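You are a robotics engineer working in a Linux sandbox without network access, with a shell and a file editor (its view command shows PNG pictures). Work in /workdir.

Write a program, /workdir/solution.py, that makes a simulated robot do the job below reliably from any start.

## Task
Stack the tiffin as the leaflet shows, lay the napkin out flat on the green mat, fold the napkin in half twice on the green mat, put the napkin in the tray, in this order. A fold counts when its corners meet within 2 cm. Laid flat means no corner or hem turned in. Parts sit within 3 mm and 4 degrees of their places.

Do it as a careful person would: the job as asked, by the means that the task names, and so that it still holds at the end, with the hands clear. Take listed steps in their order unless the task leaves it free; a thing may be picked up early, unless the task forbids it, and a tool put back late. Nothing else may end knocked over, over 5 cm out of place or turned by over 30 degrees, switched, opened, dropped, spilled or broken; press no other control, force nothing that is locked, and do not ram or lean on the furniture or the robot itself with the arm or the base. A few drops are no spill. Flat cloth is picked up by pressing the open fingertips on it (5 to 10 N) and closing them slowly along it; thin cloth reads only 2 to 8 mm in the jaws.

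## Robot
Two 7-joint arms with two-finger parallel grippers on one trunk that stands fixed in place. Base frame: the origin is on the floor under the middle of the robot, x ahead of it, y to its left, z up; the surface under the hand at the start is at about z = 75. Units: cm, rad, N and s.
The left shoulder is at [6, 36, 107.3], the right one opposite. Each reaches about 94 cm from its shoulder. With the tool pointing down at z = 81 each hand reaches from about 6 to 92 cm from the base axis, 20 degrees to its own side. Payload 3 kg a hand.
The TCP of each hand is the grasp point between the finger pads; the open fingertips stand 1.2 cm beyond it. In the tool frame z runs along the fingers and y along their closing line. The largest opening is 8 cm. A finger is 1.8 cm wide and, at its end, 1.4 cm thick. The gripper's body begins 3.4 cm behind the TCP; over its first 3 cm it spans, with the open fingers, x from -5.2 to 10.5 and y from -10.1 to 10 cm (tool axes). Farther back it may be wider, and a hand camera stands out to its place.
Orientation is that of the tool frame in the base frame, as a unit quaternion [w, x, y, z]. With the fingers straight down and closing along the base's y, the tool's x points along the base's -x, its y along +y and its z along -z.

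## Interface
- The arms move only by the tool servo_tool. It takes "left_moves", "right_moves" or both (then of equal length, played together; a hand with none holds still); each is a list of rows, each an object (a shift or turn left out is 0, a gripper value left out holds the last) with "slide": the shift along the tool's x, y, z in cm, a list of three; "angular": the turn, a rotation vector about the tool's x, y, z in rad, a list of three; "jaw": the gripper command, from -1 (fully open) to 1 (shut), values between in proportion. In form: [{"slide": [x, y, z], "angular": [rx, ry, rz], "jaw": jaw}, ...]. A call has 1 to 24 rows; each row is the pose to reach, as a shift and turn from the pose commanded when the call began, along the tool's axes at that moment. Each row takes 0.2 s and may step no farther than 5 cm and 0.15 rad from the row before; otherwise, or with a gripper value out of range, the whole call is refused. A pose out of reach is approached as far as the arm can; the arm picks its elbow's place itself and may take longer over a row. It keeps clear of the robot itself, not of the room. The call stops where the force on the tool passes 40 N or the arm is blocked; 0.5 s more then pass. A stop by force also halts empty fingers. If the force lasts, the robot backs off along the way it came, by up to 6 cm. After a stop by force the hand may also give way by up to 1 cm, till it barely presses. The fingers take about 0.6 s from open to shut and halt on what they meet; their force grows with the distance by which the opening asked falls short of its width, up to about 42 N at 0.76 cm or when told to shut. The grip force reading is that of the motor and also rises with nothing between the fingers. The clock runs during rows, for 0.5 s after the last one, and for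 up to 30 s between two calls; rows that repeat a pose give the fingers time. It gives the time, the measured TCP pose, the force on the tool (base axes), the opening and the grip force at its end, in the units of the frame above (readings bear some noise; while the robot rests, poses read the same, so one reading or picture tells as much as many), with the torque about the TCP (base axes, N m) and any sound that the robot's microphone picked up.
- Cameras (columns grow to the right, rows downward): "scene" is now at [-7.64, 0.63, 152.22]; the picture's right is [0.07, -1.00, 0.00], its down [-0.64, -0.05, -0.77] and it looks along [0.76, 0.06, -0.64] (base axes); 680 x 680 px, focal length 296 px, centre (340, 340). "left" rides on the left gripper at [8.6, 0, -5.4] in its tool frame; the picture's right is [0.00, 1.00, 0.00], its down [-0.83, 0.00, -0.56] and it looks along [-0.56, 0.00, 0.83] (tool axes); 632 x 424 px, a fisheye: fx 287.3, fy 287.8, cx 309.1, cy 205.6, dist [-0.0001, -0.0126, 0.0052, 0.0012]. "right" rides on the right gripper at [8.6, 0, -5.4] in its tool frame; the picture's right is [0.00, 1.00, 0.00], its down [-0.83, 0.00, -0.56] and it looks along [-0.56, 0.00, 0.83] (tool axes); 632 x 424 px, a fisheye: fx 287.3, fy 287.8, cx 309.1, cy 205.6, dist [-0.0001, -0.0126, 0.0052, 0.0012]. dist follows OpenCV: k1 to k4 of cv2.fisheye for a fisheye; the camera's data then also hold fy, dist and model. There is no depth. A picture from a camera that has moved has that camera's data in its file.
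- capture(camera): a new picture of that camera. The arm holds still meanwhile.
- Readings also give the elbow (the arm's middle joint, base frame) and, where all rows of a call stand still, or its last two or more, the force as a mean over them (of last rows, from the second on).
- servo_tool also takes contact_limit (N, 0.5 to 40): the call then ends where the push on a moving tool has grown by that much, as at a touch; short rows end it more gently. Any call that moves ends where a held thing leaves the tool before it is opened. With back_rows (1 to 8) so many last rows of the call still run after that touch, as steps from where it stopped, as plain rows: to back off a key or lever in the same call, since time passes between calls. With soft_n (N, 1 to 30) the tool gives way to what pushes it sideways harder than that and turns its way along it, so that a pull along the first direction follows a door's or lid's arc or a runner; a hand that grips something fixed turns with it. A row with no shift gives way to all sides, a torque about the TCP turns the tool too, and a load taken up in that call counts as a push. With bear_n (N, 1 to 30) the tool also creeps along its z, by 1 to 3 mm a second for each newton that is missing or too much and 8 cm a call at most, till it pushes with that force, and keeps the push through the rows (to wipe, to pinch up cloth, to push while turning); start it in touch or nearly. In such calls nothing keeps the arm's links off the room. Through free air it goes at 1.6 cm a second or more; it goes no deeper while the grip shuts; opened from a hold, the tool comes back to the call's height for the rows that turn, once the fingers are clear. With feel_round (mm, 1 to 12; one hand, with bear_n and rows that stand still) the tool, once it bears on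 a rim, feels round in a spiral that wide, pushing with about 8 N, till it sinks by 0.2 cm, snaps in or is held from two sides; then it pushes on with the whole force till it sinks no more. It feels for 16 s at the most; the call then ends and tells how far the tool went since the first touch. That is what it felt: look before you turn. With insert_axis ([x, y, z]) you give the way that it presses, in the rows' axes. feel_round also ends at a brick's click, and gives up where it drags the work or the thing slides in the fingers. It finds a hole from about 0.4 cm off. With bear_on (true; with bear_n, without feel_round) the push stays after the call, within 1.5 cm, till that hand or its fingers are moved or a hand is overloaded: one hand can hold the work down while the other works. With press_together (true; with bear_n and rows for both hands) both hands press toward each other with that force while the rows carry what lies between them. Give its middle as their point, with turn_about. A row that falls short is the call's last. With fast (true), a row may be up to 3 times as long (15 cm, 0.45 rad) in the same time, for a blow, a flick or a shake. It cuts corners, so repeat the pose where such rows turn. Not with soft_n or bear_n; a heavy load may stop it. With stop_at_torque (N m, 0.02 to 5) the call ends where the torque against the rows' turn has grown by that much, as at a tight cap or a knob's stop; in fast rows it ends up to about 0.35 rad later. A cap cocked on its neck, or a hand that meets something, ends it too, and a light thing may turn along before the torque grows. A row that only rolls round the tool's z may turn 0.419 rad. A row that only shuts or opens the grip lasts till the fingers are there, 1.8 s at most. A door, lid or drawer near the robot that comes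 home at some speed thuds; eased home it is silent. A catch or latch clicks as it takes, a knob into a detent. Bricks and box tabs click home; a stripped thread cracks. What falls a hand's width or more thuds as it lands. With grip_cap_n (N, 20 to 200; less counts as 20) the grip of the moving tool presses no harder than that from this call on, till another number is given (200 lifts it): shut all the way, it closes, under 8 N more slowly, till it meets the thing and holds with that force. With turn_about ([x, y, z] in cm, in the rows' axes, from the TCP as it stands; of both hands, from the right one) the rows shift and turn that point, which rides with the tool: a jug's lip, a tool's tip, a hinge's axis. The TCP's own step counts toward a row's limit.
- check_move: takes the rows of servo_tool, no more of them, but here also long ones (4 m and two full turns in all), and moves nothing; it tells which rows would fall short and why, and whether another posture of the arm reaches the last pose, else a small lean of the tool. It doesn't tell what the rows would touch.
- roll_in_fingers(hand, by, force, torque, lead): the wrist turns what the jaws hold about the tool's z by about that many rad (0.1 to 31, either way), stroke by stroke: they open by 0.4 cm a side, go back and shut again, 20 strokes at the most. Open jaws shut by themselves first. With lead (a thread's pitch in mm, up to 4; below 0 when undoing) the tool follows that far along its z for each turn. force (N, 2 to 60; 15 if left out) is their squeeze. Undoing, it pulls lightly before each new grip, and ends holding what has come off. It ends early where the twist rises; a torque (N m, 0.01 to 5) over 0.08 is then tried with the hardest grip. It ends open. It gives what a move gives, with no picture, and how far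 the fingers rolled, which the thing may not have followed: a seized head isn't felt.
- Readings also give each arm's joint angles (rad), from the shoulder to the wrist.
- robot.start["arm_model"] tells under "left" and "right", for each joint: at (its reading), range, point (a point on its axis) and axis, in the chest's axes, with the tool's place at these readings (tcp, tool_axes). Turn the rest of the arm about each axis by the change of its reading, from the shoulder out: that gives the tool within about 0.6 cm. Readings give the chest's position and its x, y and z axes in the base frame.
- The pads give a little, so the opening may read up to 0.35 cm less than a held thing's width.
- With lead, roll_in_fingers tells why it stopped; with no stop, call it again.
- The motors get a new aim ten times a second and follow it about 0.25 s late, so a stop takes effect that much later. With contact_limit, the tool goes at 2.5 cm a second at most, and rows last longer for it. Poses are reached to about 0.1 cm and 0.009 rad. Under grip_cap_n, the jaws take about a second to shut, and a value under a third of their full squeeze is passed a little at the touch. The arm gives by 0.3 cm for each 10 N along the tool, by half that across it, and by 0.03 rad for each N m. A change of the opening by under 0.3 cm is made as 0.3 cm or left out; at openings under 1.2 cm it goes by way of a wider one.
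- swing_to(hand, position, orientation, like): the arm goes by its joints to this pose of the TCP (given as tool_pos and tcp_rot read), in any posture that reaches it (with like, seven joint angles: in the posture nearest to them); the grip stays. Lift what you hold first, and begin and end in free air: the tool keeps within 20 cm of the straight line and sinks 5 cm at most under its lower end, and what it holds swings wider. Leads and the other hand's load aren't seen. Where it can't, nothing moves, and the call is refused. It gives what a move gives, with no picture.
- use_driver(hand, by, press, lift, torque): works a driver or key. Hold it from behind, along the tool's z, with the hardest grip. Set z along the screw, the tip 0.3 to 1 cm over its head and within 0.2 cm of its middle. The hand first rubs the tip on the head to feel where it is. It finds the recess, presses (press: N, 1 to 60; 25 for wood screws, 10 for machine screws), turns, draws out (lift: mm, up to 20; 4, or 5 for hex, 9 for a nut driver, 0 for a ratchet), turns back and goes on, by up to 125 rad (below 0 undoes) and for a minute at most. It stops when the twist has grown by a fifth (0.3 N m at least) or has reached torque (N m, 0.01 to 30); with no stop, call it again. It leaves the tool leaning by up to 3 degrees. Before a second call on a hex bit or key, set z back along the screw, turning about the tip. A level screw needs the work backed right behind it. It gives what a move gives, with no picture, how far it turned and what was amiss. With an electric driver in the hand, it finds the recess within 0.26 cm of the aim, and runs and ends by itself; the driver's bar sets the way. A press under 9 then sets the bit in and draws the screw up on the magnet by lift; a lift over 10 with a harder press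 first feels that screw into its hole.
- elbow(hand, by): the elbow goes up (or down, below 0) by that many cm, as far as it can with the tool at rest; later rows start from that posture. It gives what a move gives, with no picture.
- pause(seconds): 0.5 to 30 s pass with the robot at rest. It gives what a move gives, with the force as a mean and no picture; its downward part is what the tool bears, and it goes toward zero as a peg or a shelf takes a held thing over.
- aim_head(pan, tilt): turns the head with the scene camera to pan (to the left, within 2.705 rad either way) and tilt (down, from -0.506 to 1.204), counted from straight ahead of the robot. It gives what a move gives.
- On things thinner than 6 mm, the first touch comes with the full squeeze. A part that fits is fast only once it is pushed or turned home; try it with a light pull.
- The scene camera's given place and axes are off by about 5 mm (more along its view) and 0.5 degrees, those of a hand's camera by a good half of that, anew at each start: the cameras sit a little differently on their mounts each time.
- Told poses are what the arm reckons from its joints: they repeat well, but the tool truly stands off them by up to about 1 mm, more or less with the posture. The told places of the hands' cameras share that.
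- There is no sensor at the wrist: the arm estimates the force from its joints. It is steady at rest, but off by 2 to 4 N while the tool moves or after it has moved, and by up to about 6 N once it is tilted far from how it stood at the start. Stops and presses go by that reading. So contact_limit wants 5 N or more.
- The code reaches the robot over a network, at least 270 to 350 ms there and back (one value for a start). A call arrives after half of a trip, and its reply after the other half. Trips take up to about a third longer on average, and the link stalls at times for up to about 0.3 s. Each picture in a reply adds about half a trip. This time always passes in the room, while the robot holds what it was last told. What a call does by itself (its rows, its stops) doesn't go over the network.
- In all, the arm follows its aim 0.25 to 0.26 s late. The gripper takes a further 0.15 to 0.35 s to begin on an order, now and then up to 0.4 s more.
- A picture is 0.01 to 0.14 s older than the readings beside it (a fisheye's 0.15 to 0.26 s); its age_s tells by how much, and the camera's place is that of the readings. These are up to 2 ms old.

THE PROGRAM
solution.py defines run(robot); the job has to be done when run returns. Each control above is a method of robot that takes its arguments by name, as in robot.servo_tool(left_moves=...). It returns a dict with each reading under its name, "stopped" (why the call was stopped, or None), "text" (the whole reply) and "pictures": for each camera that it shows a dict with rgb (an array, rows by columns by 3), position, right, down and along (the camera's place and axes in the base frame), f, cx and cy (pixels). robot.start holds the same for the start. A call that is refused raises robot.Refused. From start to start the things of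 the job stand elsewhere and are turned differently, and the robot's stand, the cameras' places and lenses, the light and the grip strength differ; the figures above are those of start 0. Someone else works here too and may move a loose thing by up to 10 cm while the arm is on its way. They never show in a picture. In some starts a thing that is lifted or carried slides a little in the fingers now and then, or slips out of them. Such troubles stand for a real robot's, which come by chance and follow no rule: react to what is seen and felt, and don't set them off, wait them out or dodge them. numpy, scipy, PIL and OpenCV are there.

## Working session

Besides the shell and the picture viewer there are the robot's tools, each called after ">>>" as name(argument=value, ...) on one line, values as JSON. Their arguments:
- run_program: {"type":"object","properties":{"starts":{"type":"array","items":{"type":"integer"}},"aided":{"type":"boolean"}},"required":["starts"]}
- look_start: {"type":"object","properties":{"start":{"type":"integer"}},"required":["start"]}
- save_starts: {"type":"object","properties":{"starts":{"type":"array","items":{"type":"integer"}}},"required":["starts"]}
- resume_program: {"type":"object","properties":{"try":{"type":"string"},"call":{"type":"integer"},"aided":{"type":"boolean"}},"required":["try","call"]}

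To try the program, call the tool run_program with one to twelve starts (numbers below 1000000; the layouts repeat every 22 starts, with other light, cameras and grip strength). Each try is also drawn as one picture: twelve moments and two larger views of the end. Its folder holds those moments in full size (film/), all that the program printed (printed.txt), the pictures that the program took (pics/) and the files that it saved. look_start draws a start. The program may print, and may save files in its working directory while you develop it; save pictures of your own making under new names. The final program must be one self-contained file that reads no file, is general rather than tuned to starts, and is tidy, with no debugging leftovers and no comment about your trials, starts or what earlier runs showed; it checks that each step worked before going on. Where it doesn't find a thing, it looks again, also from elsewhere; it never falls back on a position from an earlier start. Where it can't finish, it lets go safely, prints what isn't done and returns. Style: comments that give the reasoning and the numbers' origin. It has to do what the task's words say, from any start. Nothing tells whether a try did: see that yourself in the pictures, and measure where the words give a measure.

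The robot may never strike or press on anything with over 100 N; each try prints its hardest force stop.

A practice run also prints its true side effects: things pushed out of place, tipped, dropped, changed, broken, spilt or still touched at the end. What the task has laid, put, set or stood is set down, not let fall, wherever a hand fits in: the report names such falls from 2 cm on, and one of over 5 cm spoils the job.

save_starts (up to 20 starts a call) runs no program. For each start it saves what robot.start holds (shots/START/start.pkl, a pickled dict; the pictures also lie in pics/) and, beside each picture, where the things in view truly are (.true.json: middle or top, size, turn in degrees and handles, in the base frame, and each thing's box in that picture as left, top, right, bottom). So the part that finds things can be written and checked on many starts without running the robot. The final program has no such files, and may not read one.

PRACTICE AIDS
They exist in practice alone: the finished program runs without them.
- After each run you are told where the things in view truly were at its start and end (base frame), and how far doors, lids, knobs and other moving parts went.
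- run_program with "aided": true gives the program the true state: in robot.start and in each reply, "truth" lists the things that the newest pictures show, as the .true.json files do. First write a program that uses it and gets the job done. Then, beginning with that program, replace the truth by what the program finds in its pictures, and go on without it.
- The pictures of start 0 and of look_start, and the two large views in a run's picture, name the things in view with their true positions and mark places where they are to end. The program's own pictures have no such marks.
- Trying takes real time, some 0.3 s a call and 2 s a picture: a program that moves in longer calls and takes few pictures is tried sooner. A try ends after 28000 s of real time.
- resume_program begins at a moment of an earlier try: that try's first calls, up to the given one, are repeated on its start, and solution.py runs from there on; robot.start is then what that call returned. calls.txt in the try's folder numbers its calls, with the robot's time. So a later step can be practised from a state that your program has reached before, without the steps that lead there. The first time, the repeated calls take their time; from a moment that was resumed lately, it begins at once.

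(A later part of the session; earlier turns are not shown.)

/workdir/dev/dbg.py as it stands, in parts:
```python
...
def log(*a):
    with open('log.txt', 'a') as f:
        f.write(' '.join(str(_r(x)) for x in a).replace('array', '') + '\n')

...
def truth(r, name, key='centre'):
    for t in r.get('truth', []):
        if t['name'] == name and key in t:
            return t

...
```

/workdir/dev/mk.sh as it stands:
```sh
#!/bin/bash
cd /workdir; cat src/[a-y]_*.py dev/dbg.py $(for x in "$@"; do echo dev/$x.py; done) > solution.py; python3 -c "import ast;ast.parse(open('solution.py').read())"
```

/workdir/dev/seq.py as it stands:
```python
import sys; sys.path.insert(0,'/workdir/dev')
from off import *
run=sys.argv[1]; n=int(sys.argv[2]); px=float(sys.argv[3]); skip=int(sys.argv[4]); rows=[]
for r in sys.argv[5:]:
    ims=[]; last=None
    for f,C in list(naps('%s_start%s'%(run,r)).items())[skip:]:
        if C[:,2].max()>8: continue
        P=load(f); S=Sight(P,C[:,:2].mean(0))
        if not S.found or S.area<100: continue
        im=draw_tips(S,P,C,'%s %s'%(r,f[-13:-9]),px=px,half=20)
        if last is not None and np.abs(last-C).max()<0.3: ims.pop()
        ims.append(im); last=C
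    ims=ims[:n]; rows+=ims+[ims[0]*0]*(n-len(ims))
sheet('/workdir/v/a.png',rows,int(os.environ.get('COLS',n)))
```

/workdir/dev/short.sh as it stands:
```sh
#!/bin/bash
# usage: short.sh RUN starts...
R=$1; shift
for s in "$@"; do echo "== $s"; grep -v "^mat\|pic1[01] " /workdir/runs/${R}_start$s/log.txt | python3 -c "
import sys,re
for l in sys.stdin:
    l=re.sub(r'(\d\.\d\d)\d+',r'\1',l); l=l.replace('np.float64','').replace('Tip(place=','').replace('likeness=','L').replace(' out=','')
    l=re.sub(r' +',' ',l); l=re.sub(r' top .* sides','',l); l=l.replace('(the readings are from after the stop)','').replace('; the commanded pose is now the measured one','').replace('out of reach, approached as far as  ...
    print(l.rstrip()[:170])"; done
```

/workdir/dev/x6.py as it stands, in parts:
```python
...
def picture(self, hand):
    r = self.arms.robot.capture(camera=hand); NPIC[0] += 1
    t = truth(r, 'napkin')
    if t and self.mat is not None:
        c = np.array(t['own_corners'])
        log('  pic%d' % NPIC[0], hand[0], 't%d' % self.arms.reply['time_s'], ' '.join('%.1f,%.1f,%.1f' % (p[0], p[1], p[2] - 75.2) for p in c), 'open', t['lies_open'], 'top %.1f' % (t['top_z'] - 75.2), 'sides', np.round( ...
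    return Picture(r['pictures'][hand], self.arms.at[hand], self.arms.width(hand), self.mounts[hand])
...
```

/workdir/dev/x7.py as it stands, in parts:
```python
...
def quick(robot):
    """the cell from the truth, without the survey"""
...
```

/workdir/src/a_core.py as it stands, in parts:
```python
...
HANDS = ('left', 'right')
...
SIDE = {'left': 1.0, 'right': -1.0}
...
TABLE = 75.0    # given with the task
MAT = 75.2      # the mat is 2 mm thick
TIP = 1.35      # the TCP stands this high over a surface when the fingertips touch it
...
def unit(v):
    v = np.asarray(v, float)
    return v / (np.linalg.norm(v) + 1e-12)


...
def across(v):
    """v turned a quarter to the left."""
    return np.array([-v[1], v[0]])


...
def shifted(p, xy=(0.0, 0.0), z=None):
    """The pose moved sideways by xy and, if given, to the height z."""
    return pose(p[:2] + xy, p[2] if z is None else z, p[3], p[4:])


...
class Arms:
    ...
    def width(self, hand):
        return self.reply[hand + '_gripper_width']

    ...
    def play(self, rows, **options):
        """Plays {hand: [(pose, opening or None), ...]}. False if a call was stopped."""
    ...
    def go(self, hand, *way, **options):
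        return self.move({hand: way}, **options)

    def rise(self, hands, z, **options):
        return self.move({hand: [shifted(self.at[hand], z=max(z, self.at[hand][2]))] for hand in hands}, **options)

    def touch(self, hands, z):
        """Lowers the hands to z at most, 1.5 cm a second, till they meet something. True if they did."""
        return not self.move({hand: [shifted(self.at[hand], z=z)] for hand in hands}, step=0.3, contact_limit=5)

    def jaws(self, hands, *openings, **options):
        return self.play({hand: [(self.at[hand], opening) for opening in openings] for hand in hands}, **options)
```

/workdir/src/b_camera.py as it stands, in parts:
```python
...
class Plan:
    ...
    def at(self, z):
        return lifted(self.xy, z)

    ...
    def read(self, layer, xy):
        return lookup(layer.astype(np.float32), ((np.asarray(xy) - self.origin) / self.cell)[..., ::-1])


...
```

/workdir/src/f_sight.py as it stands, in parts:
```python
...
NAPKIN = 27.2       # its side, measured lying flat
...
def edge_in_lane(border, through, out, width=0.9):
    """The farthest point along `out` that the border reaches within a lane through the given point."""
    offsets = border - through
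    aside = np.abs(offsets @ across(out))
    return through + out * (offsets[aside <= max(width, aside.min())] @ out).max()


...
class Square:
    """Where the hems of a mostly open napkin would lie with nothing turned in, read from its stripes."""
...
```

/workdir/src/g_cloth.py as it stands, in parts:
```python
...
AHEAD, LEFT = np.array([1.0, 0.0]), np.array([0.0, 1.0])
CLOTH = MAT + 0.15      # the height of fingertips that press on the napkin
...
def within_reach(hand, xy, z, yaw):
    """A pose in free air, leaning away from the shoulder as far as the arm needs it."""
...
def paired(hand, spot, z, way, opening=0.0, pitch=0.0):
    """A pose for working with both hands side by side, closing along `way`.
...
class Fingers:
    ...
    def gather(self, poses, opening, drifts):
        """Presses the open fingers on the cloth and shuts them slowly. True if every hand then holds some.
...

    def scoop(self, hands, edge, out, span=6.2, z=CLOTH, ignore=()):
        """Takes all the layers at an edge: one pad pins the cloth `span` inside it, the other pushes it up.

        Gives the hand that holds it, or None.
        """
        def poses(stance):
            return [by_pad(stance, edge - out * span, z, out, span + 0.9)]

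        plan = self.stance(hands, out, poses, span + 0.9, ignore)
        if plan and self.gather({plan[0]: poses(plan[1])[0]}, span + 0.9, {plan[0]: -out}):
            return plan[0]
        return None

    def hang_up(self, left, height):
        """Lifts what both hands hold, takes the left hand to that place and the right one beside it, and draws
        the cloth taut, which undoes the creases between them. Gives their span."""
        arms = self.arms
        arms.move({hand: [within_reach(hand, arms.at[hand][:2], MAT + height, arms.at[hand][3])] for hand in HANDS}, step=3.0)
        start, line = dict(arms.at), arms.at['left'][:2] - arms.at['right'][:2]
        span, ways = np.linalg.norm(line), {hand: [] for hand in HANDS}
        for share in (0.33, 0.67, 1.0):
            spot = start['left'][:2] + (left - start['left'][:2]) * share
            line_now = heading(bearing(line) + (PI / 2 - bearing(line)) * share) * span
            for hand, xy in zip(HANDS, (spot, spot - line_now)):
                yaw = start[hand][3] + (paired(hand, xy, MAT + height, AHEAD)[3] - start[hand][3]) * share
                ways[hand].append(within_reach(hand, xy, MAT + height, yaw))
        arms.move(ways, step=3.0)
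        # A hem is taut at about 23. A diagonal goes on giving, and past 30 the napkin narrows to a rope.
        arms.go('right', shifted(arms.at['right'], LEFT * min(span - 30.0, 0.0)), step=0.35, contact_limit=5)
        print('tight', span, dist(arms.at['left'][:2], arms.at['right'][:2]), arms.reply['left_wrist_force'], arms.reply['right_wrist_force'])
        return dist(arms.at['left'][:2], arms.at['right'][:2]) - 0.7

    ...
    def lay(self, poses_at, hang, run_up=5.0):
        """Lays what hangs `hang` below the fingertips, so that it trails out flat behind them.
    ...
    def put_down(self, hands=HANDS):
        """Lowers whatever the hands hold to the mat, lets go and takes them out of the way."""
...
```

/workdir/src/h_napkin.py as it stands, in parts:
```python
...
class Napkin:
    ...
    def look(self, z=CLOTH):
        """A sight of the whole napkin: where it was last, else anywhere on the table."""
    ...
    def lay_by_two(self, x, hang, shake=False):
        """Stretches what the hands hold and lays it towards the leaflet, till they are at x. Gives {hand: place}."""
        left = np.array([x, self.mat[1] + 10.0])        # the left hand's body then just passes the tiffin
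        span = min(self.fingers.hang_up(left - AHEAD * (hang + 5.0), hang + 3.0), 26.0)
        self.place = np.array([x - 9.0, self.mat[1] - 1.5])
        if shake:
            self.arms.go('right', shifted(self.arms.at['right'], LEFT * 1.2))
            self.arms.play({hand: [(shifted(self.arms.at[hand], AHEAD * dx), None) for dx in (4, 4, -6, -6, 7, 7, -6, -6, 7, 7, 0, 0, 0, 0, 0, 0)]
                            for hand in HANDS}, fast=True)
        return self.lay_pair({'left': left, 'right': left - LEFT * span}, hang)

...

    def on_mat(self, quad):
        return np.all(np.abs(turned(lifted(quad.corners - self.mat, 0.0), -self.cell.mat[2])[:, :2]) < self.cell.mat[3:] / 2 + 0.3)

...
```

View /workdir/v/a.png

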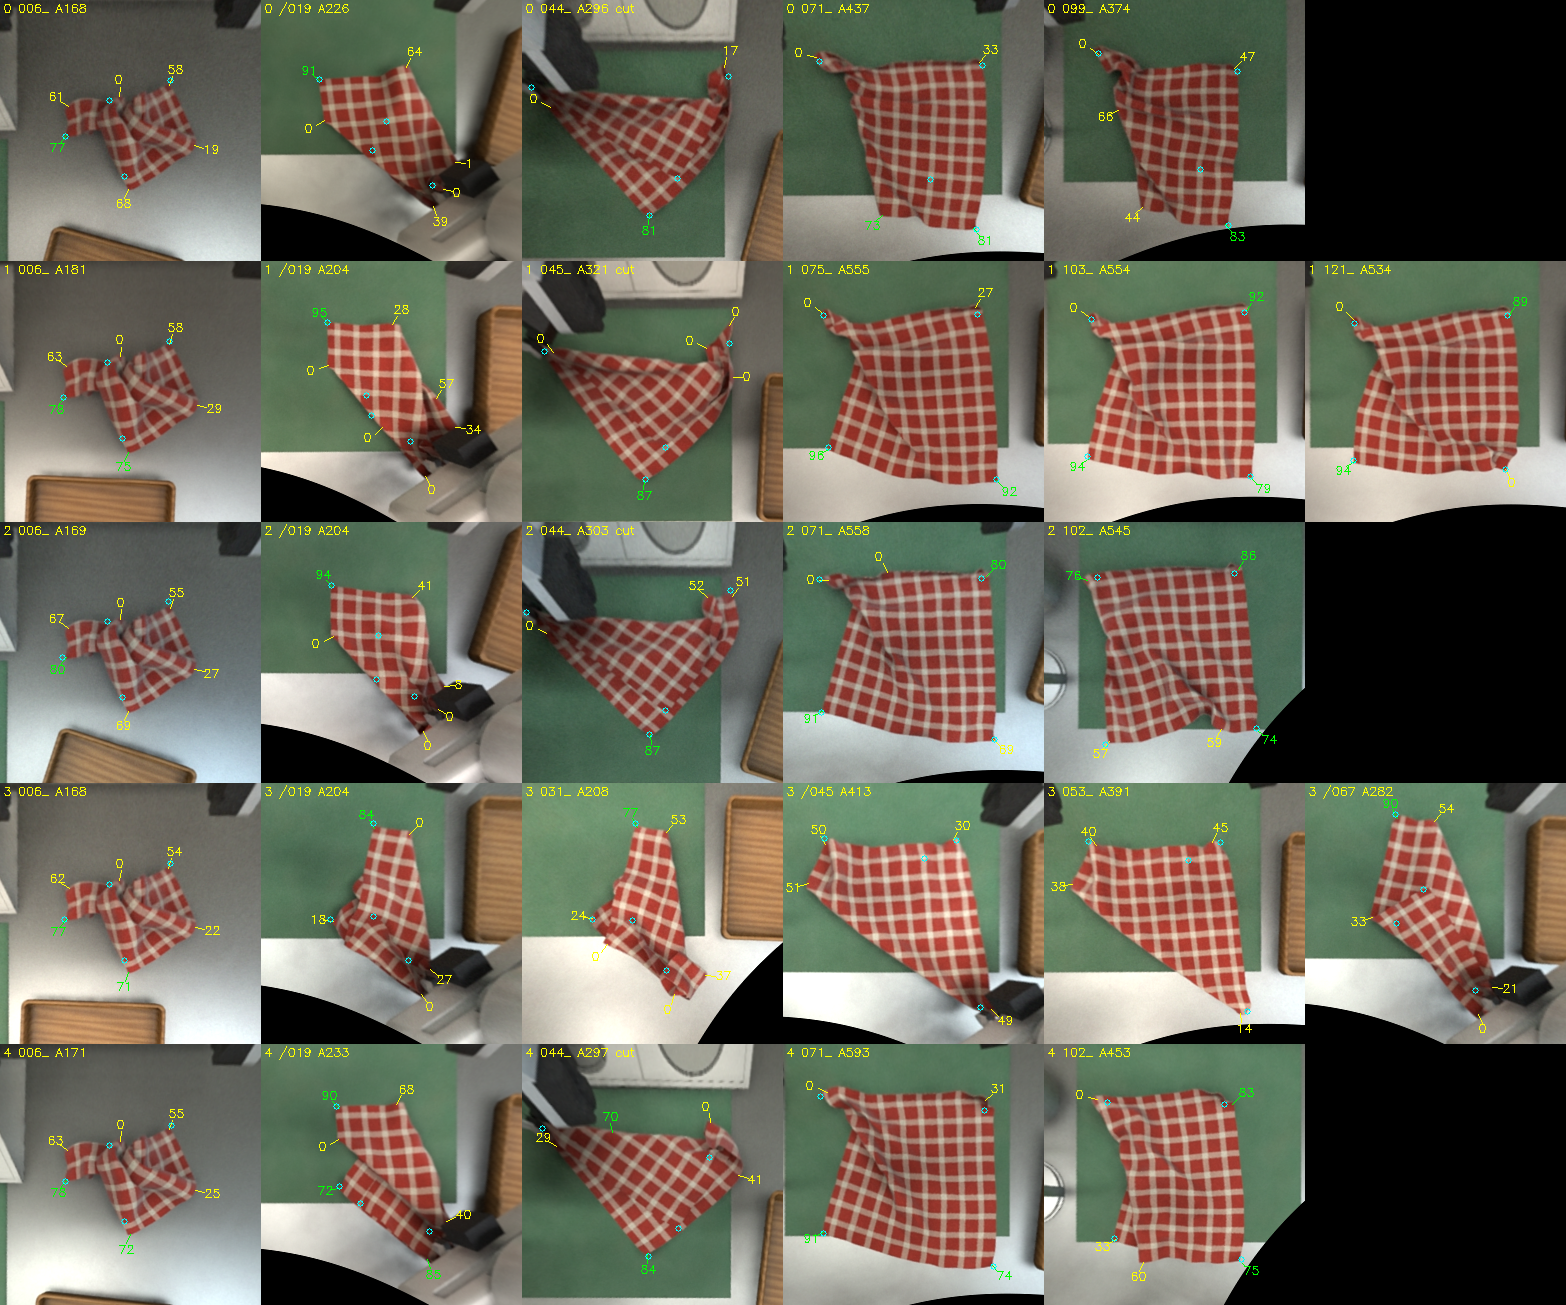

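```bash
cd /workdir; rm -f v/a.png; python3 dev/seq.py 053 6 6.5 2 5 6 7 8 9 ; dev/short.sh 053 2 4 5 7 | grep -v "pic[1-3] \|tip\|gather\|lay True" | cut -c1-130
```

```text
== 2
> open_up
second ([63.5 3.06] [0.73 0.68] 0.95) [61.17 2.15 76.55 0.66 0. 0. ] 3.72
tight 21.43 28.5 (2.5 -4.0 -1.1) (0.5 4.1 -0.5)
 pic4 r t89 80.0,-16.6,0.5 61.5,-6.6,0.3 76.6,14.8,2.3 57.8,-4.1,0.1 open 0.45 [21. 26.3 26.7 25.5] max 31.6
second ([57.8 -4.62] [-1. -0.09] 0.9) [60.25 -3.71 76.55 0.77 0. 0. ] 4.5
tight 22.5 23.68 (0.1 -3.4 -1.3) (0.5 2.5 -1.0)
 pic5 r t146 46.0,-13.3,0.7 50.2,13.4,0.3 70.6,13.6,1.6 70.8,-11.3,1.2 open 0.79 [27. 20.4 24.9 24.9] max 36.5
square 558.66 0.71 0.79 [2.82 0.65 1.99 4.71] 67.48
iron 46 4.71 [62.92 9.5 ] [0.43 0.9 ]
iron 42 2.98 [70.68 12.12] [0.49 0.87]
iron 0 2.82 [49.68 10.88] [-0.92 0.4 ]
 pic6 r t215 50.5,-8.0,0.9 48.1,15.2,-0.1 73.8,16.4,0.1 74.4,-4.6,1.2 open 0.76 [23.3 25.7 21. 24.1] max 33.7
 pic7 r t218 50.5,-8.0,0.9 48.1,15.2,-0.1 73.8,16.4,0.1 74.4,-4.6,1.2 open 0.76 [23.3 25.7 21. 24.1] max 33.7
GIVEUP time
== 4
> open_up
second ([64.53 3.53] [0.65 0.76] 0.92) [62.54 2.19 76.55 0.65 0. 0. ] 4.5
tight 22.26 29.09 (0.1 -3.2 -0.5) (-0.5 2.3 -0.7)
 pic4 r t90 72.1,-11.5,3.2 61.1,-6.6,0.2 76.5,14.3,3.3 56.9,-2.0,0.1 open 0.44 [12.4 26.1 25.7 18.2] max 26.2
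second ([57.3 -1.69] [-0.99 0.12] 0.86) [60.06 -1.32 76.55 0.66 0. 0. ] 4.5
tight 20.89 22.07 (-0.3 -3.3 -0.4) (-1.8 2.5 -0.6)
 pic5 r t147 45.8,-12.1,0.7 50.8,14.1,0.1 71.9,14.6,0.7 69.8,-10.7,2.6 open 0.81 [26.7 21.1 25.5 24.1] max 37.3
square 594.03 0.67 0.67 [2.22 0.98 1.6 4.07] 46.86
iron 46 4.07 [65.3 10.12] [0.15 0.99]
iron 0 2.22 [50.3 12.25] [-0.85 0.53]
iron 42 1.63 [72.68 13.38] [0.2 0.98]
 pic6 r t215 47.7,-5.3,0.7 50.8,14.2,0.1 71.8,15.2,0.1 71.5,-2.8,2.6 open 0.63 [19.8 21. 18.2 24. ] max 31.6
 pic7 r t219 47.7,-5.3,0.7 50.8,14.2,0.1 71.8,15.2,0.1 71.5,-2.8,2.6 open 0.63 [19.8 21. 18.2 24. ] max 31.6
GIVEUP time
== 5
> open_up
second ([65.05 6.77] [0.72 0.69] 0.91) [62.73 5.76 76.55 0.73 0. 0. ] 4.03
tight 24.82 28.21 (0.5 -2.5 -1.4) (0.5 1.9 1.0)
 pic4 r t89 77.3,-16.9,2.9 60.8,-5.7,0.2 76.1,15.2,2.7 56.8,-2.0,0.1 open 0.46 [20.1 26. 26. 25.5] max 32.1
second ([56.8 -1.75] [-0.99 0.13] 0.87) [59.51 -1.35 76.55 0.65 0. 0. ] 4.5
tight 21.34 21.77 (-1.1 -3.8 -1.0) (1.3 3.2 -1.2)
 pic5 r t152 44.6,-10.0,0.2 53.4,15.4,0.1 71.2,14.0,2.3 69.7,-10.9,1.2 open 0.75 [26.9 18. 25. 25.1] max 35.9
square 526.05 0.71 0.05 [5.95 0.65 2.4 5.66] 98.17
iron 0 5.95 [52.18 13.12] [-0.87 0.49]
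iron 46 5.66 [62.42 11.12] [0.48 0.88]
 !! 212.0 ['stopped in row 9 (left hand): the force on the tool passed its limit at 40 N ']
iron 45 4.65 [71.3 14.38] [-0.92 0.38]
 pic6 r t225 44.7,-9.1,0.2 51.1,16.8,0.1 74.1,11.5,1.1 69.4,-10.7,1.2 open 0.81 [26.7 23.6 22.7 24.8] max 35.9
GIVEUP time
== 7
> open_up
second ([57.77 8.21] [0.82 0.58] 0.91) [56.78 4.68 76.55 0.44 0. 0. ] 4.5
tight 20.27 26.67 (0.9 -3.1 0.0) (0.2 2.7 -0.3)
 pic4 r t86 77.4,-10.5,-0.1 72.8,8.2,0.2 76.1,24.8,0.5 59.9,8.5,0.1 open 0.43 [19.3 16.9 23. 25.8] max 35.3
 pic5 l t104 77.4,-10.5,-0.1 72.9,8.2,0.2 75.0,25.4,0.1 59.9,8.5,0.1 open 0.45 [19.2 17.3 22.7 25.8] max 36.0
 pic6 l t107 77.4,-10.5,-0.1 72.9,8.2,0.2 75.0,25.4,0.1 59.9,8.5,0.1 open 0.45 [19.2 17.3 22.7 25.8] max 36.0
> open_up
 pic7 l t143 52.2,6.9,0.1 67.0,7.8,0.9 56.8,10.2,0.3 37.6,-1.2,2.7 open 0.37 [14.8 10.5 22.5 16.9] max 30.8
second ([66.73 7.2 ] [0.96 0.29] 0.44) [64.63 5.85 76.55 0.29 0. 0. ] 4.03
tight 28.21 29.88 (-0.7 -0.2 -0.9) (-1.0 -0.1 0.1)
 pic8 r t190 55.6,8.5,0.8 76.1,25.3,1.6 62.5,15.6,0.5 76.0,-3.1,0.5 open 0.45 [26.5 16.7 23.1 23.5] max 28.4
second ([56.05 7.88] [-1. -0.01] 0.92) [58.64 8.41 76.55 0.64 0. 0. ] 4.5
tight 22.1 25.13 (1.1 -1.4 -0.3) (1.8 2.0 -1.3)
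 pic9 l t251 70.9,-3.0,1.3 66.5,21.6,0.2 52.5,27.7,0.2 47.0,2.4,-0.1 open 0.78 [25. 15.3 25.9 24.5] max 35.8
GIVEUP time
```

View /workdir/v/a.png

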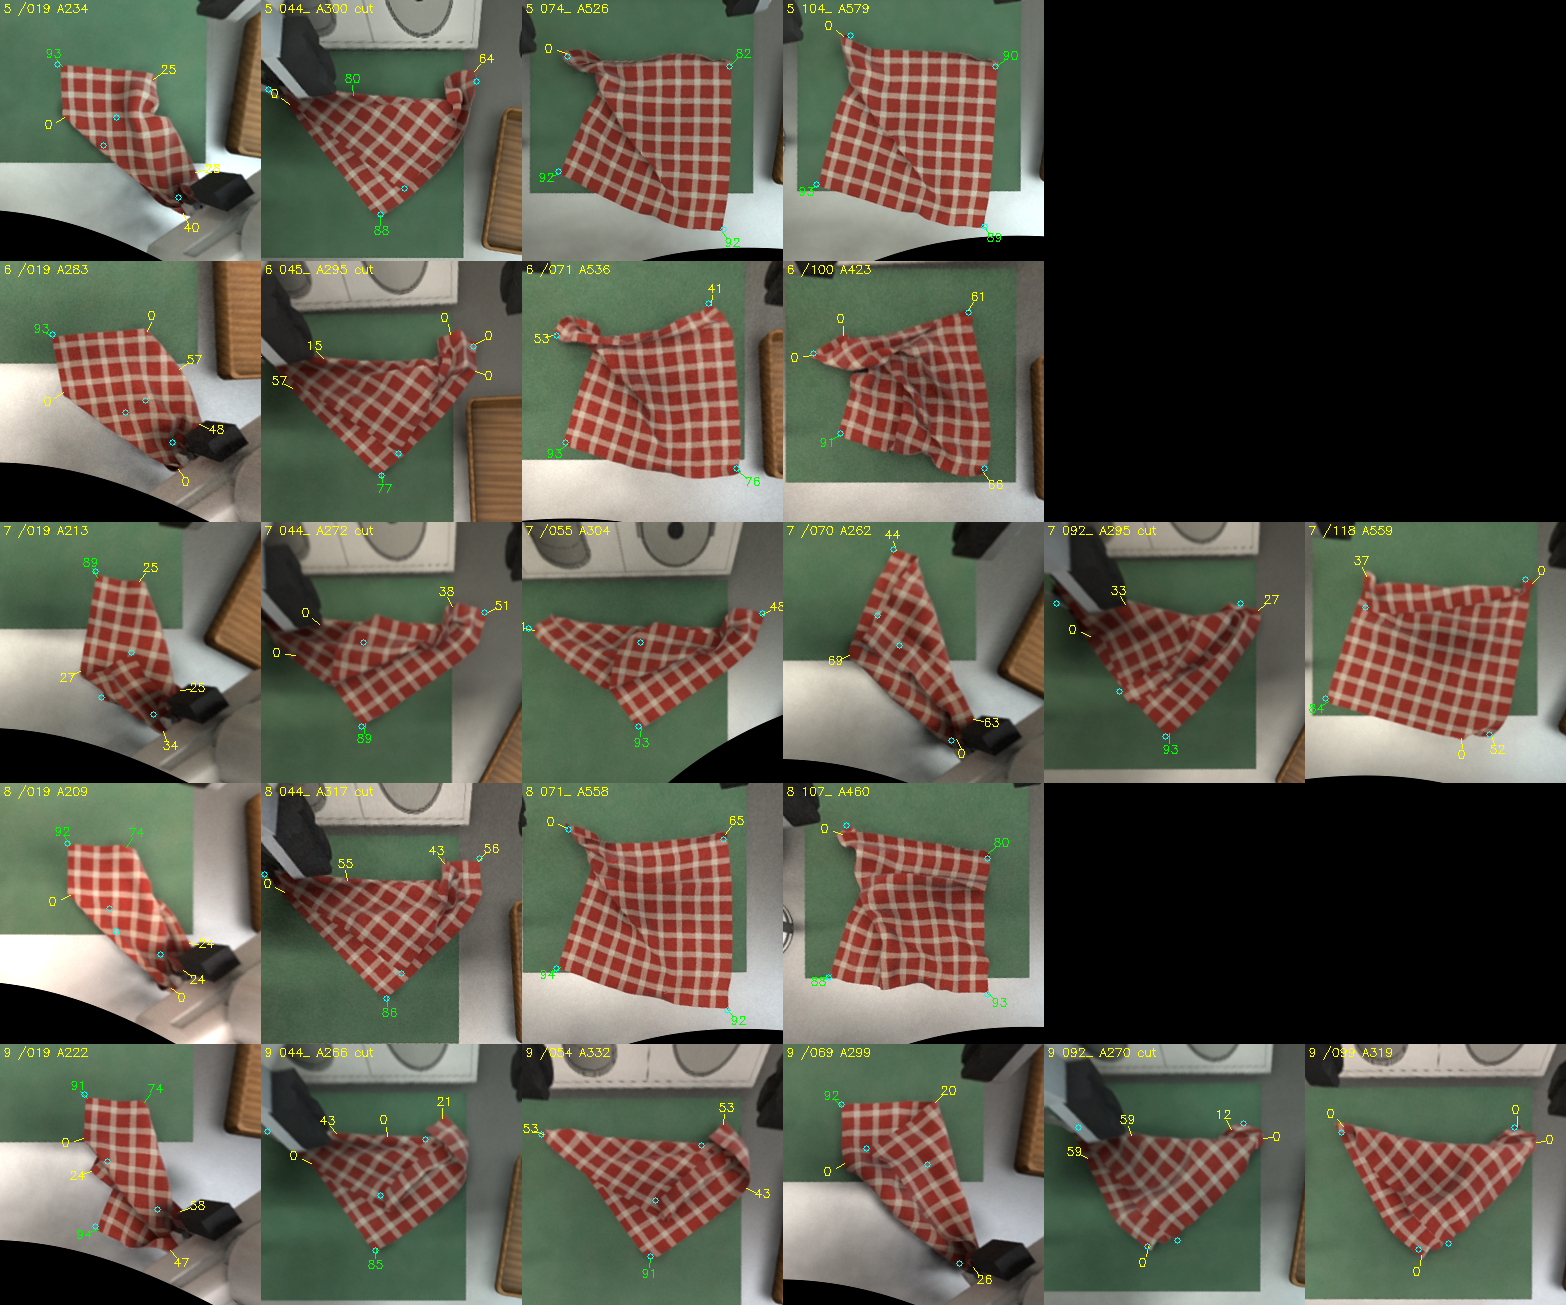

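```bash
cd /workdir; nproc; for s in 0 1 2 4 5 6 8; do echo $s $(grep -n capture runs/053_start$s/calls.txt | sed -n 5p); done; sed -n 66,73p runs/053_start2/calls.txt | cut -c1-150; cat dev/y1.py | head -30; sed -n 1,60p src/b_camera.py
```

```text
2
0 51:51 149.5 s capture
1 53:53 150.1 s capture
2 51:51 146.7 s capture
4 51:51 148.1 s capture
5 53:53 153.2 s capture
6 52:52 147.4 s capture
8 51:51 143.6 s capture
66 193.6 s servo_tool
67 195.9 s servo_tool
68 198.1 s servo_tool
69 199.5 s servo_tool
70 204.0 s servo_tool
71 205.8 s servo_tool
72 210.7 s servo_tool
73 215.1 s servo_tool
VARIANT = 1
def main(robot):
    cell = Cell(robot); a = cell.arms
    a.obstacles = {}
    cell.park('right')
    def st(tag):
        r = a.reply
        log(tag, (r['stopped'] or '')[:70], a.at['left'], 'F', r['left_wrist_force'], r['left_gripper_width'])
    for xy, yaw in (((57.4, 12.2), 0.72), ((65, 3), 0.73), ((60, 5), 1.57), ((42, 5), 0.72)):
        log('--', xy, yaw)
        cell.fly({'left': pose(xy, 77.75, yaw)}, opening=5.4)
        a.touch(['left'], 75.85); st('touch')
        a.jaws(['left'], None, None, None, bear_n=8); st('bear')
        out = heading(yaw + PI / 2); w0 = a.width('left')
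        for k in range(2):
            widths = np.arange(w0 - 0.3, 1.3, -0.3)[k * 6:k * 6 + 6]
            a.play({'left': [(shifted(a.at['left'], -out * (a.width('left') - w) / 2), w) for w in widths]}, bear_n=8); st('close %d' % k)


# ---------------------------------------------------------------- cameras

CAMERA = np.array([8.6, 0.0, -5.4])     # a hand's camera in its tool frame
CAMERA_TILT = math.atan2(0.56, 0.83)    # it looks this far across the fingers


def stretch(hand, p):
    """Distance from shoulder to wrist, which is 71.9 for a straight arm.

    By the arm model the wrist lies 21 cm behind the TCP and 8.8 cm off the tool's axis.
    """
    fingers = tool_axes(p)[:, 2]
    d = p[:3] - 21.0 * fingers - SHOULDER[hand]
    along = d @ fingers
    return math.hypot(along, math.sqrt(max(d @ d - along ** 2, 0.0)) - 8.8)


def azimuth(hand, xy):
    return bearing(np.asarray(xy)[:2] - SHOULDER[hand][:2])


def view_pose(hand, target, height, turn=0.0, back=0.0):
    """A pose with the camera `height` over the table and `back` short of the target, or as near as it gets.

    The fingers hide what lies over 15 degrees ahead of the camera's axis, so it aims 10 degrees beyond.
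    """
    yaw = azimuth(hand, target) + turn
    for back in np.arange(back, 45.0):
        p = pose((0, 0), 0, yaw, heading(yaw) * (math.atan2(back, height) + 0.17 - CAMERA_TILT))
        p[:3] = np.r_[target[:2] - back * heading(yaw), TABLE + height] - tool_axes(p) @ CAMERA
        if stretch(hand, p) < 69.5:
            break
    return p


class Plan:
    """A grid over a part of the table: rows run along x, columns along y."""

    def __init__(self, centre, half, cell):
        self.cell = cell
        self.origin = np.asarray(centre, float)[:2] - half
        x, y = (np.arange(0, 2 * h + cell, cell) for h in np.broadcast_to(half, 2))
        self.xy = self.origin + np.stack(np.meshgrid(x, y, indexing='ij'), -1)

    def at(self, z):
        return lifted(self.xy, z)

    def outline(self, mask):
        """The border of the largest patch in a mask, anticlockwise, and its area."""
        borders = cv2.findContours(mask.astype(np.uint8), cv2.RETR_EXTERNAL, cv2.CHAIN_APPROX_NONE)[0]
        if not borders:
            return np.zeros((0, 2)), 0.0
        border = max(borders, key=cv2.contourArea)
        return self.origin + border[:, 0, ::-1] * self.cell, cv2.contourArea(border) * self.cell ** 2

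    def read(self, layer, xy):
        return lookup(layer.astype(np.float32), ((np.asarray(xy) - self.origin) / self.cell)[..., ::-1])
```

```bash
cd /workdir; python3 - <<'E'
import re
s=open('src/g_cloth.py').read()
s=s.replace('''    def scoop(self, hands''','''    def open_pinch(self, hands, opening, drift):
        """Sets the fingertips down and opens them on the cloth, which draws the pleat between them flat."""
        arms = self.arms
        arms.touch(hands, MAT + TIP - 0.5)
        arms.jaws(hands, None, None, None, bear_n=8)
        widths = [*np.arange(1.3, opening, 0.3), opening, opening, opening]
        arms.play({hand: [(shifted(arms.at[hand], drift * late / 2), w) for late, w in zip([0, 0] + widths, widths)]
                   for hand in hands}, bear_n=8)
        arms.rise(hands, TABLE + 9, step=1.5)

    def scoop(self, hands''')
open('src/g_cloth.py','w').write(s)
s=open('src/h_napkin.py').read()
s=s.replace('''    def on_mat(self''','''    def draw_home(self, sight):
        """Pinches the near hem at both ends, lets the napkin hang and lays it on the mat from the far side."""
        arms, span, inset = self.arms, 5.0, 1.7
        corners = {hand: sight.border[np.argmax(sight.border @ (-1, SIDE[hand]))] for hand in HANDS}
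        line = unit(corners['left'] - corners['right'])
        out = across(line)
        poses = {hand: paired(hand, edge_in_lane(sight.border, corner - line * SIDE[hand] * 2.0, out) - out * (inset + span),
                              CLOTH, out, span) for hand, corner in corners.items()}
        if not self.fingers.gather(poses, span, {hand: -out for hand in HANDS}):
            return
        hang = NAPKIN - inset - span
        left = np.array([self.near_edge + 1.5 + inset + span, self.mat[1] + 10.0])
        apart_by = min(self.fingers.hang_up(left, hang + 4.0), 26.0)
        if SHAKE:
            self.shake()
        ends = {'left': left, 'right': left - LEFT * apart_by}
        self.place = self.mat + (-1.0, -1.5)

        def poses_at(back, height, pitch):
            return {hand: within_reach(hand, end + AHEAD * back, MAT + height + 1.2, paired(hand, end, MAT, AHEAD)[3])
                    for hand, end in ends.items()}

        if self.fingers.lay(poses_at, hang, 4.0):
            self.fingers.open_pinch(HANDS, span + 0.3, -AHEAD)

    def shake(self):
        self.arms.go('right', shifted(self.arms.at['right'], LEFT * 1.2))
        self.arms.play({hand: [(shifted(self.arms.at[hand], AHEAD * dx), None) for dx in (4, 4, -6, -6, 7, 7, -6, -6, 7, 7, 0, 0, 0, 0, 0, 0)]
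                        for hand in HANDS}, fast=True)

    def on_mat(self''')
s=s.replace('''            self.arms.go('right', shifted(self.arms.at['right'], LEFT * 1.2))
            self.arms.play({hand: [(shifted(self.arms.at[hand], AHEAD * dx), None) for dx in (4, 4, -6, -6, 7, 7, -6, -6, 7, 7, 0, 0, 0, 0, 0, 0)]
                            for hand in HANDS}, fast=True)
        return''','''            self.shake()
        return''')
open('src/h_napkin.py','w').write(s)
E
cat > dev/y2.py <<'E'
LIMIT = 9999
def main(robot):
    global SHAKE
    cell, n = quick(robot)
    SHAKE = False
    n.place = np.array(truth(robot.start, 'napkin')['own_corners'])[:, :2].mean(0)
    s = n.look()
    n.draw_home(s)
    s = n.look()
    q = Square(s); log('square', s.area, q.fit, q.excess, q.gaps.reshape(4, -1).max(1))
E
dev/mk.sh x6 x7 y2
```

```text
(no output)
```

>>> resume_program(try="053_start2", call=51, aided=true)

```text
start 2: the program ran to its end; ended at 187 s after 16 calls; force stops 1, the hardest at 40 N; side effects: tf napkin is still touched; picture: runs/054_start2/film.png
truly, at the start (base frame, cm): rice tin middle [56.4, 43.0, 77.3], turned -68.0 degrees; dal tin middle [72.5, 27.0, 77.3], turned -90.0 degrees; stew tin middle [70.7, 41.3, 77.3], turned -95.0 degrees; tiffin lid middle [84.5, 35.0, 76.7], turned -77.0 degrees; napkin middle [84.3, -33.9, 76.7], its own corners [[83.0, -24.0, 75.3], [88.5, -30.8, 75.1], [91.6, -40.3, 75.1], [76.8, -33.1, 75.1]], 26% lying open; green mat top [66.5, 2.5, 75.2], turned 90.0 degrees; tray top [59.4, -30.8, 75.5], turned -108.0 degrees; tray middle [59.4, -30.8, 76.4], turned -108.0 degrees; tiffin carrier middle [58.7, 27.0, 82.0], turned -90.0 degrees
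truly, at the end (base frame, cm): rice tin middle [56.4, 43.0, 77.3], turned -68.0 degrees; dal tin middle [72.5, 27.0, 77.3], turned -90.0 degrees; stew tin middle [70.7, 41.3, 77.3], turned -95.0 degrees; tiffin lid middle [84.5, 35.0, 76.7], turned -77.0 degrees; napkin middle [80.2, 10.1, 84.9], its own corners [[83.5, 10.5, 77.3], [83.5, 14.7, 95.9], [85.4, 17.7, 78.3], [70.0, 3.7, 76.8]], 21% lying open; green mat top [66.5, 2.5, 75.2], turned 90.0 degrees; tray top [59.4, -30.8, 75.5], turned -108.0 degrees; tiffin leaflet middle [93.7, 4.5, 88.3], turned -90.0 degrees; tiffin carrier middle [58.7, 27.0, 82.0], turned -90.0 degrees; tray middle [59.4, -30.8, 76.4], turned -108.0 degrees
```

```bash
cd /workdir; ls runs | tail -2; dev/short.sh 054 2
```

```text
053_start9
054_start2
== 2
 pic1 r t148 46.0,-13.3,0.7 50.2,13.4,0.3 70.6,13.6,1.6 70.8,-11.3,1.2 open 0.79 [27. 20.4 24.9 24.9] max 36.5
 !! 164.2 ['stopped in row 15 (right hand): the force on the tool passed its limit at 40 N ']
 . gather True (0.18 0.17)
tight 22.31 30.05 (0.9 -2.0 -0.4) (0.5 0.2 0.2)
 . lay False (0.18 0.0)
 !! 184.3 ['right hand OOR: row 10 (row 10: the arm would meet the other arm; short by 1.4 cm and 0.08 rad)']
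 pic2 r t184 83.5,10.5,2.1 83.5,14.7,20.7 85.4,17.7,3.1 70.0,3.7,1.6 open 0.21 [19.1 18. 20.9 15.1] max 25.8
 !! 186.0 ['right hand OOR: row 2 (row 2: the arm would meet the other arm; short by 2.3 cm and 0.08 rad)']
 pic3 r t186 83.5,10.5,2.1 83.5,14.7,20.7 85.4,17.7,3.1 70.0,3.7,1.6 open 0.21 [19.1 18. 20.9 15.1] max 25.8
square 183.84 0.44 0.74 [17.77 30.33 31.76 17.32]
```

```bash
cd /workdir; cat runs/054_start2/calls.txt | tail -18; ls runs/054_start2/film runs/054_start2/pics | head -40
```

```text
50 146.4 s servo_tool
51 146.7 s capture
52 148.3 s servo_tool
53 148.7 s capture
54 154.7 s servo_tool
55 157.1 s servo_tool
56 159.1 s servo_tool
57 160.5 s servo_tool
58 164.2 s servo_tool
59 165.7 s servo_tool
60 168.9 s servo_tool
61 170.8 s servo_tool
62 176.0 s servo_tool
63 179.7 s servo_tool
64 184.3 s servo_tool
65 184.6 s capture
66 186.0 s servo_tool
67 186.3 s capture
runs/054_start2/film:
00_0s.png
01_13s.png
02_34s.png
03_49s.png
04_64s.png
05_78s.png
06_96s.png
07_111s.png
08_130s.png
09_146s.png
10_176s.png
11_187s.png

runs/054_start2/pics:
072_right.json
072_right.png
074_right.json
074_right.png
089_right.json
089_right.png
092_right.json
092_right.png
```

View /workdir/runs/054_start2/film.png

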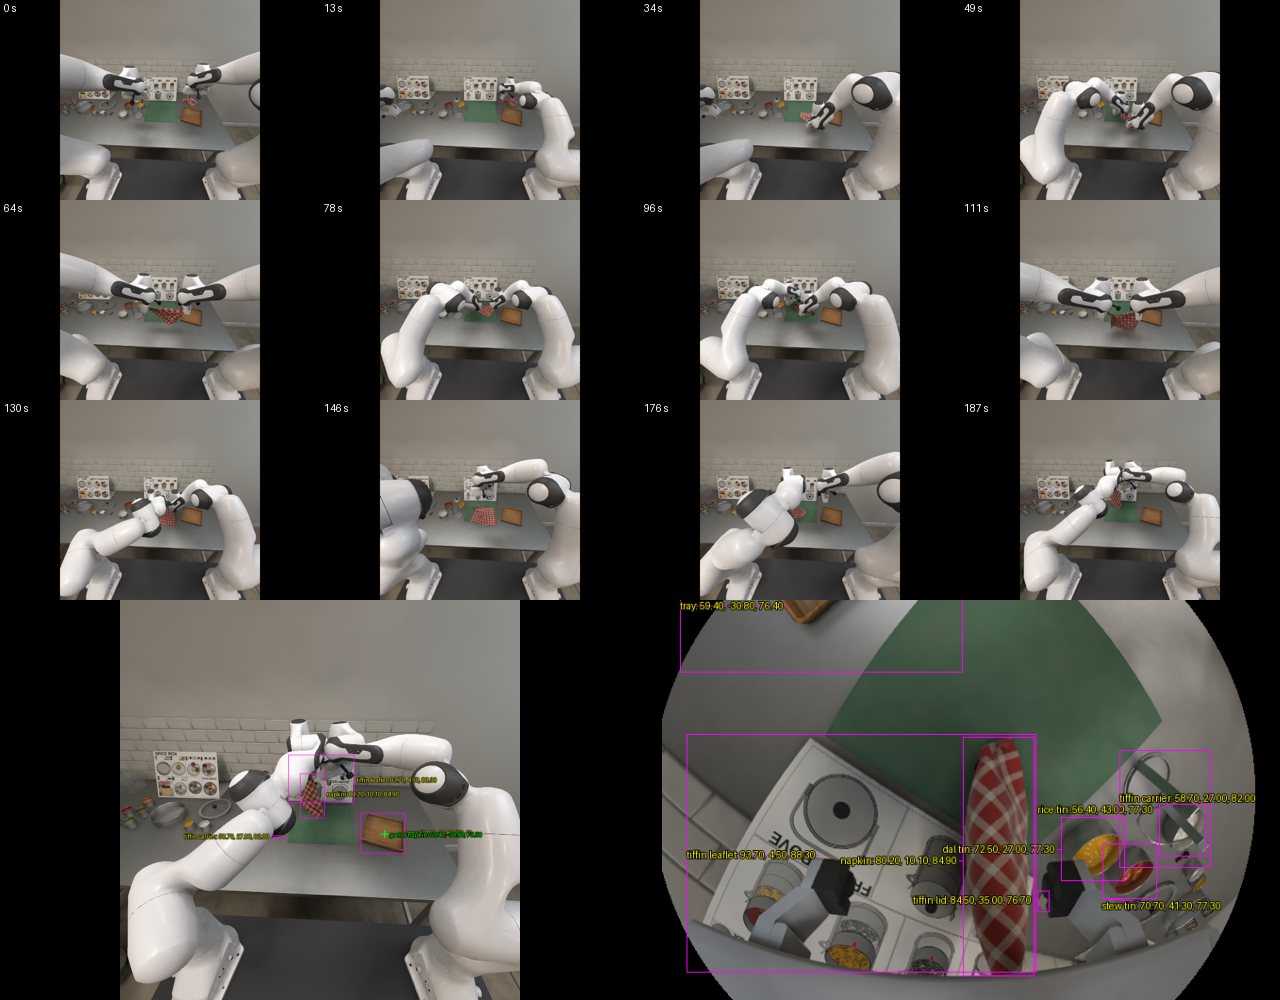

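```bash
cd /workdir; python3 - <<'E'
s=open('src/g_cloth.py').read()
s=s.replace("def hang_up(self, left, height):","def hang_up(self, left, height, most=30.0):").replace("min(span - 30.0, 0.0)","min(span - most, 0.0)")
open('src/g_cloth.py','w').write(s)
s=open('src/h_napkin.py').read()
s=s.replace("self.fingers.hang_up(left, hang + 4.0), 26.0)","self.fingers.hang_up(left, hang + 4.0, NAPKIN - 3.8), 26.0)")
open('src/h_napkin.py','w').write(s)
E
cat > dev/y2.py <<'E'
LIMIT = 9999
def snap(cls, name, before=False):
    f = getattr(cls, name)
    def g(self, *a, **k):
        if before:
            for h in HANDS: self.cell.picture(h)
        r = f(self, *a, **k)
        log('   after', name, [self.arms.width(h) for h in HANDS])
        for h in HANDS: self.cell.picture(h)
        return r
    setattr(cls, name, g)
def main(robot):
    global SHAKE
    cell, n = quick(robot)
    SHAKE = False
    snap(Fingers, 'press'); snap(Fingers, 'hang_up', True); snap(Fingers, 'open_pinch', True)
    n.place = np.array(truth(robot.start, 'napkin')['own_corners'])[:, :2].mean(0)
    s = n.look()
    n.draw_home(s)
    n.fingers.put_down()
    s = n.look()
    q = Square(s); log('square', s.area, q.fit, q.excess, q.gaps.reshape(4, -1).max(1))
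E
dev/mk.sh x6 x7 y2
```

```text
(no output)
```

>>> resume_program(try="053_start2", call=51, aided=true)

```text
start 2: the program ran to its end; ended at 190 s after 18 calls; force stops 1, the hardest at 40 N; side effects: none; picture: runs/055_start2/film.png
truly, at the start (base frame, cm): rice tin middle [56.4, 43.0, 77.3], turned -68.0 degrees; dal tin middle [72.5, 27.0, 77.3], turned -90.0 degrees; stew tin middle [70.7, 41.3, 77.3], turned -95.0 degrees; tiffin lid middle [84.5, 35.0, 76.7], turned -77.0 degrees; napkin middle [84.3, -33.9, 76.7], its own corners [[83.0, -24.0, 75.3], [88.5, -30.8, 75.1], [91.6, -40.3, 75.1], [76.8, -33.1, 75.1]], 26% lying open; green mat top [66.5, 2.5, 75.2], turned 90.0 degrees; tray top [59.4, -30.8, 75.5], turned -108.0 degrees; tray middle [59.4, -30.8, 76.4], turned -108.0 degrees; tiffin carrier middle [58.7, 27.0, 82.0], turned -90.0 degrees
truly, at the end (base frame, cm): rice tin middle [56.4, 43.0, 77.3], turned -68.0 degrees; dal tin middle [72.5, 27.0, 77.3], turned -90.0 degrees; stew tin middle [70.7, 41.3, 77.3], turned -95.0 degrees; tiffin lid middle [84.5, 35.0, 76.7], turned -77.0 degrees; napkin middle [60.3, -0.2, 75.6], its own corners [[45.8, -12.6, 75.6], [52.4, 13.0, 75.3], [71.1, 13.7, 76.4], [70.7, -11.4, 76.4]], 75% lying open; green mat top [66.5, 2.5, 75.2], turned 90.0 degrees; tray top [59.4, -30.8, 75.5], turned -108.0 degrees; tiffin carrier middle [58.7, 27.0, 82.0], turned -90.0 degrees; tiffin leaflet middle [93.7, 4.5, 88.3], turned -90.0 degrees; tray middle [59.4, -30.8, 76.4], turned -108.0 degrees; salt cup middle [58.0, 66.5, 77.0], turned -90.0 degrees; spice scoop middle [59.0, 58.0, 75.5], turned -20.0 degrees; turmeric cup middle [58.0, 75.5, 77.0], turned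 -90.0 degrees
```

```bash
cd /workdir; dev/short.sh 055 2; cat dev/mont.py; rm -f v/a.png; python3 dev/mont.py v/a.png 4 0.62 $(ls runs/055_start2/pics/*.png | tail -12)
```

```text
== 2
 pic1 r t148 46.0,-13.3,0.7 50.2,13.4,0.3 70.6,13.6,1.6 70.8,-11.3,1.2 open 0.79 [27. 20.4 24.9 24.9] max 36.5
 after press (5.05 4.94)
 pic2 l t160 45.9,-13.3,-0.1 50.2,13.4,0.2 70.5,13.6,1.6 70.8,-11.3,1.2 open 0.79 [27. 20.3 24.9 25. ] max 36.5
 pic3 r t160 45.9,-13.3,-0.1 50.2,13.4,0.2 70.5,13.6,1.6 70.8,-11.3,1.2 open 0.79 [27. 20.3 24.9 25. ] max 36.5
 !! 165.4 ['stopped in row 15 (right hand): the force on the tool passed its limit at 40 N ']
 . gather False (0.18 0.0)
 pic4 r t189 45.8,-12.6,0.4 52.4,13.0,0.1 71.1,13.7,1.2 70.7,-11.4,1.2 open 0.75 [26.4 18.7 25.1 24.9] max 36.5
square 537.84 0.7 0.48 [4.38 0.99 2.01 4.22]
import sys
from PIL import Image, ImageDraw
out=sys.argv[1]; cols=int(sys.argv[2]); sc=float(sys.argv[3]); fs=sys.argv[4:]
ims=[]
for f in fs:
    im=Image.open(f).convert('RGB')
    if f.endswith(('left.png','right.png')): im=im.rotate(180)
    im=im.resize((int(im.width*sc),int(im.height*sc)),Image.LANCZOS)
    ImageDraw.Draw(im).text((3,3),'/'.join(f.split('/')[-3:]),fill=(255,255,0))
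    ims.append(im)
w=max(i.width for i in ims);h=max(i.height for i in ims)
W=Image.new('RGB',(w*cols,h*((len(ims)+cols-1)//cols)))
for k,i in enumerate(ims): W.paste(i,((k%cols)*w,(k//cols)*h))
W.save(out)
```

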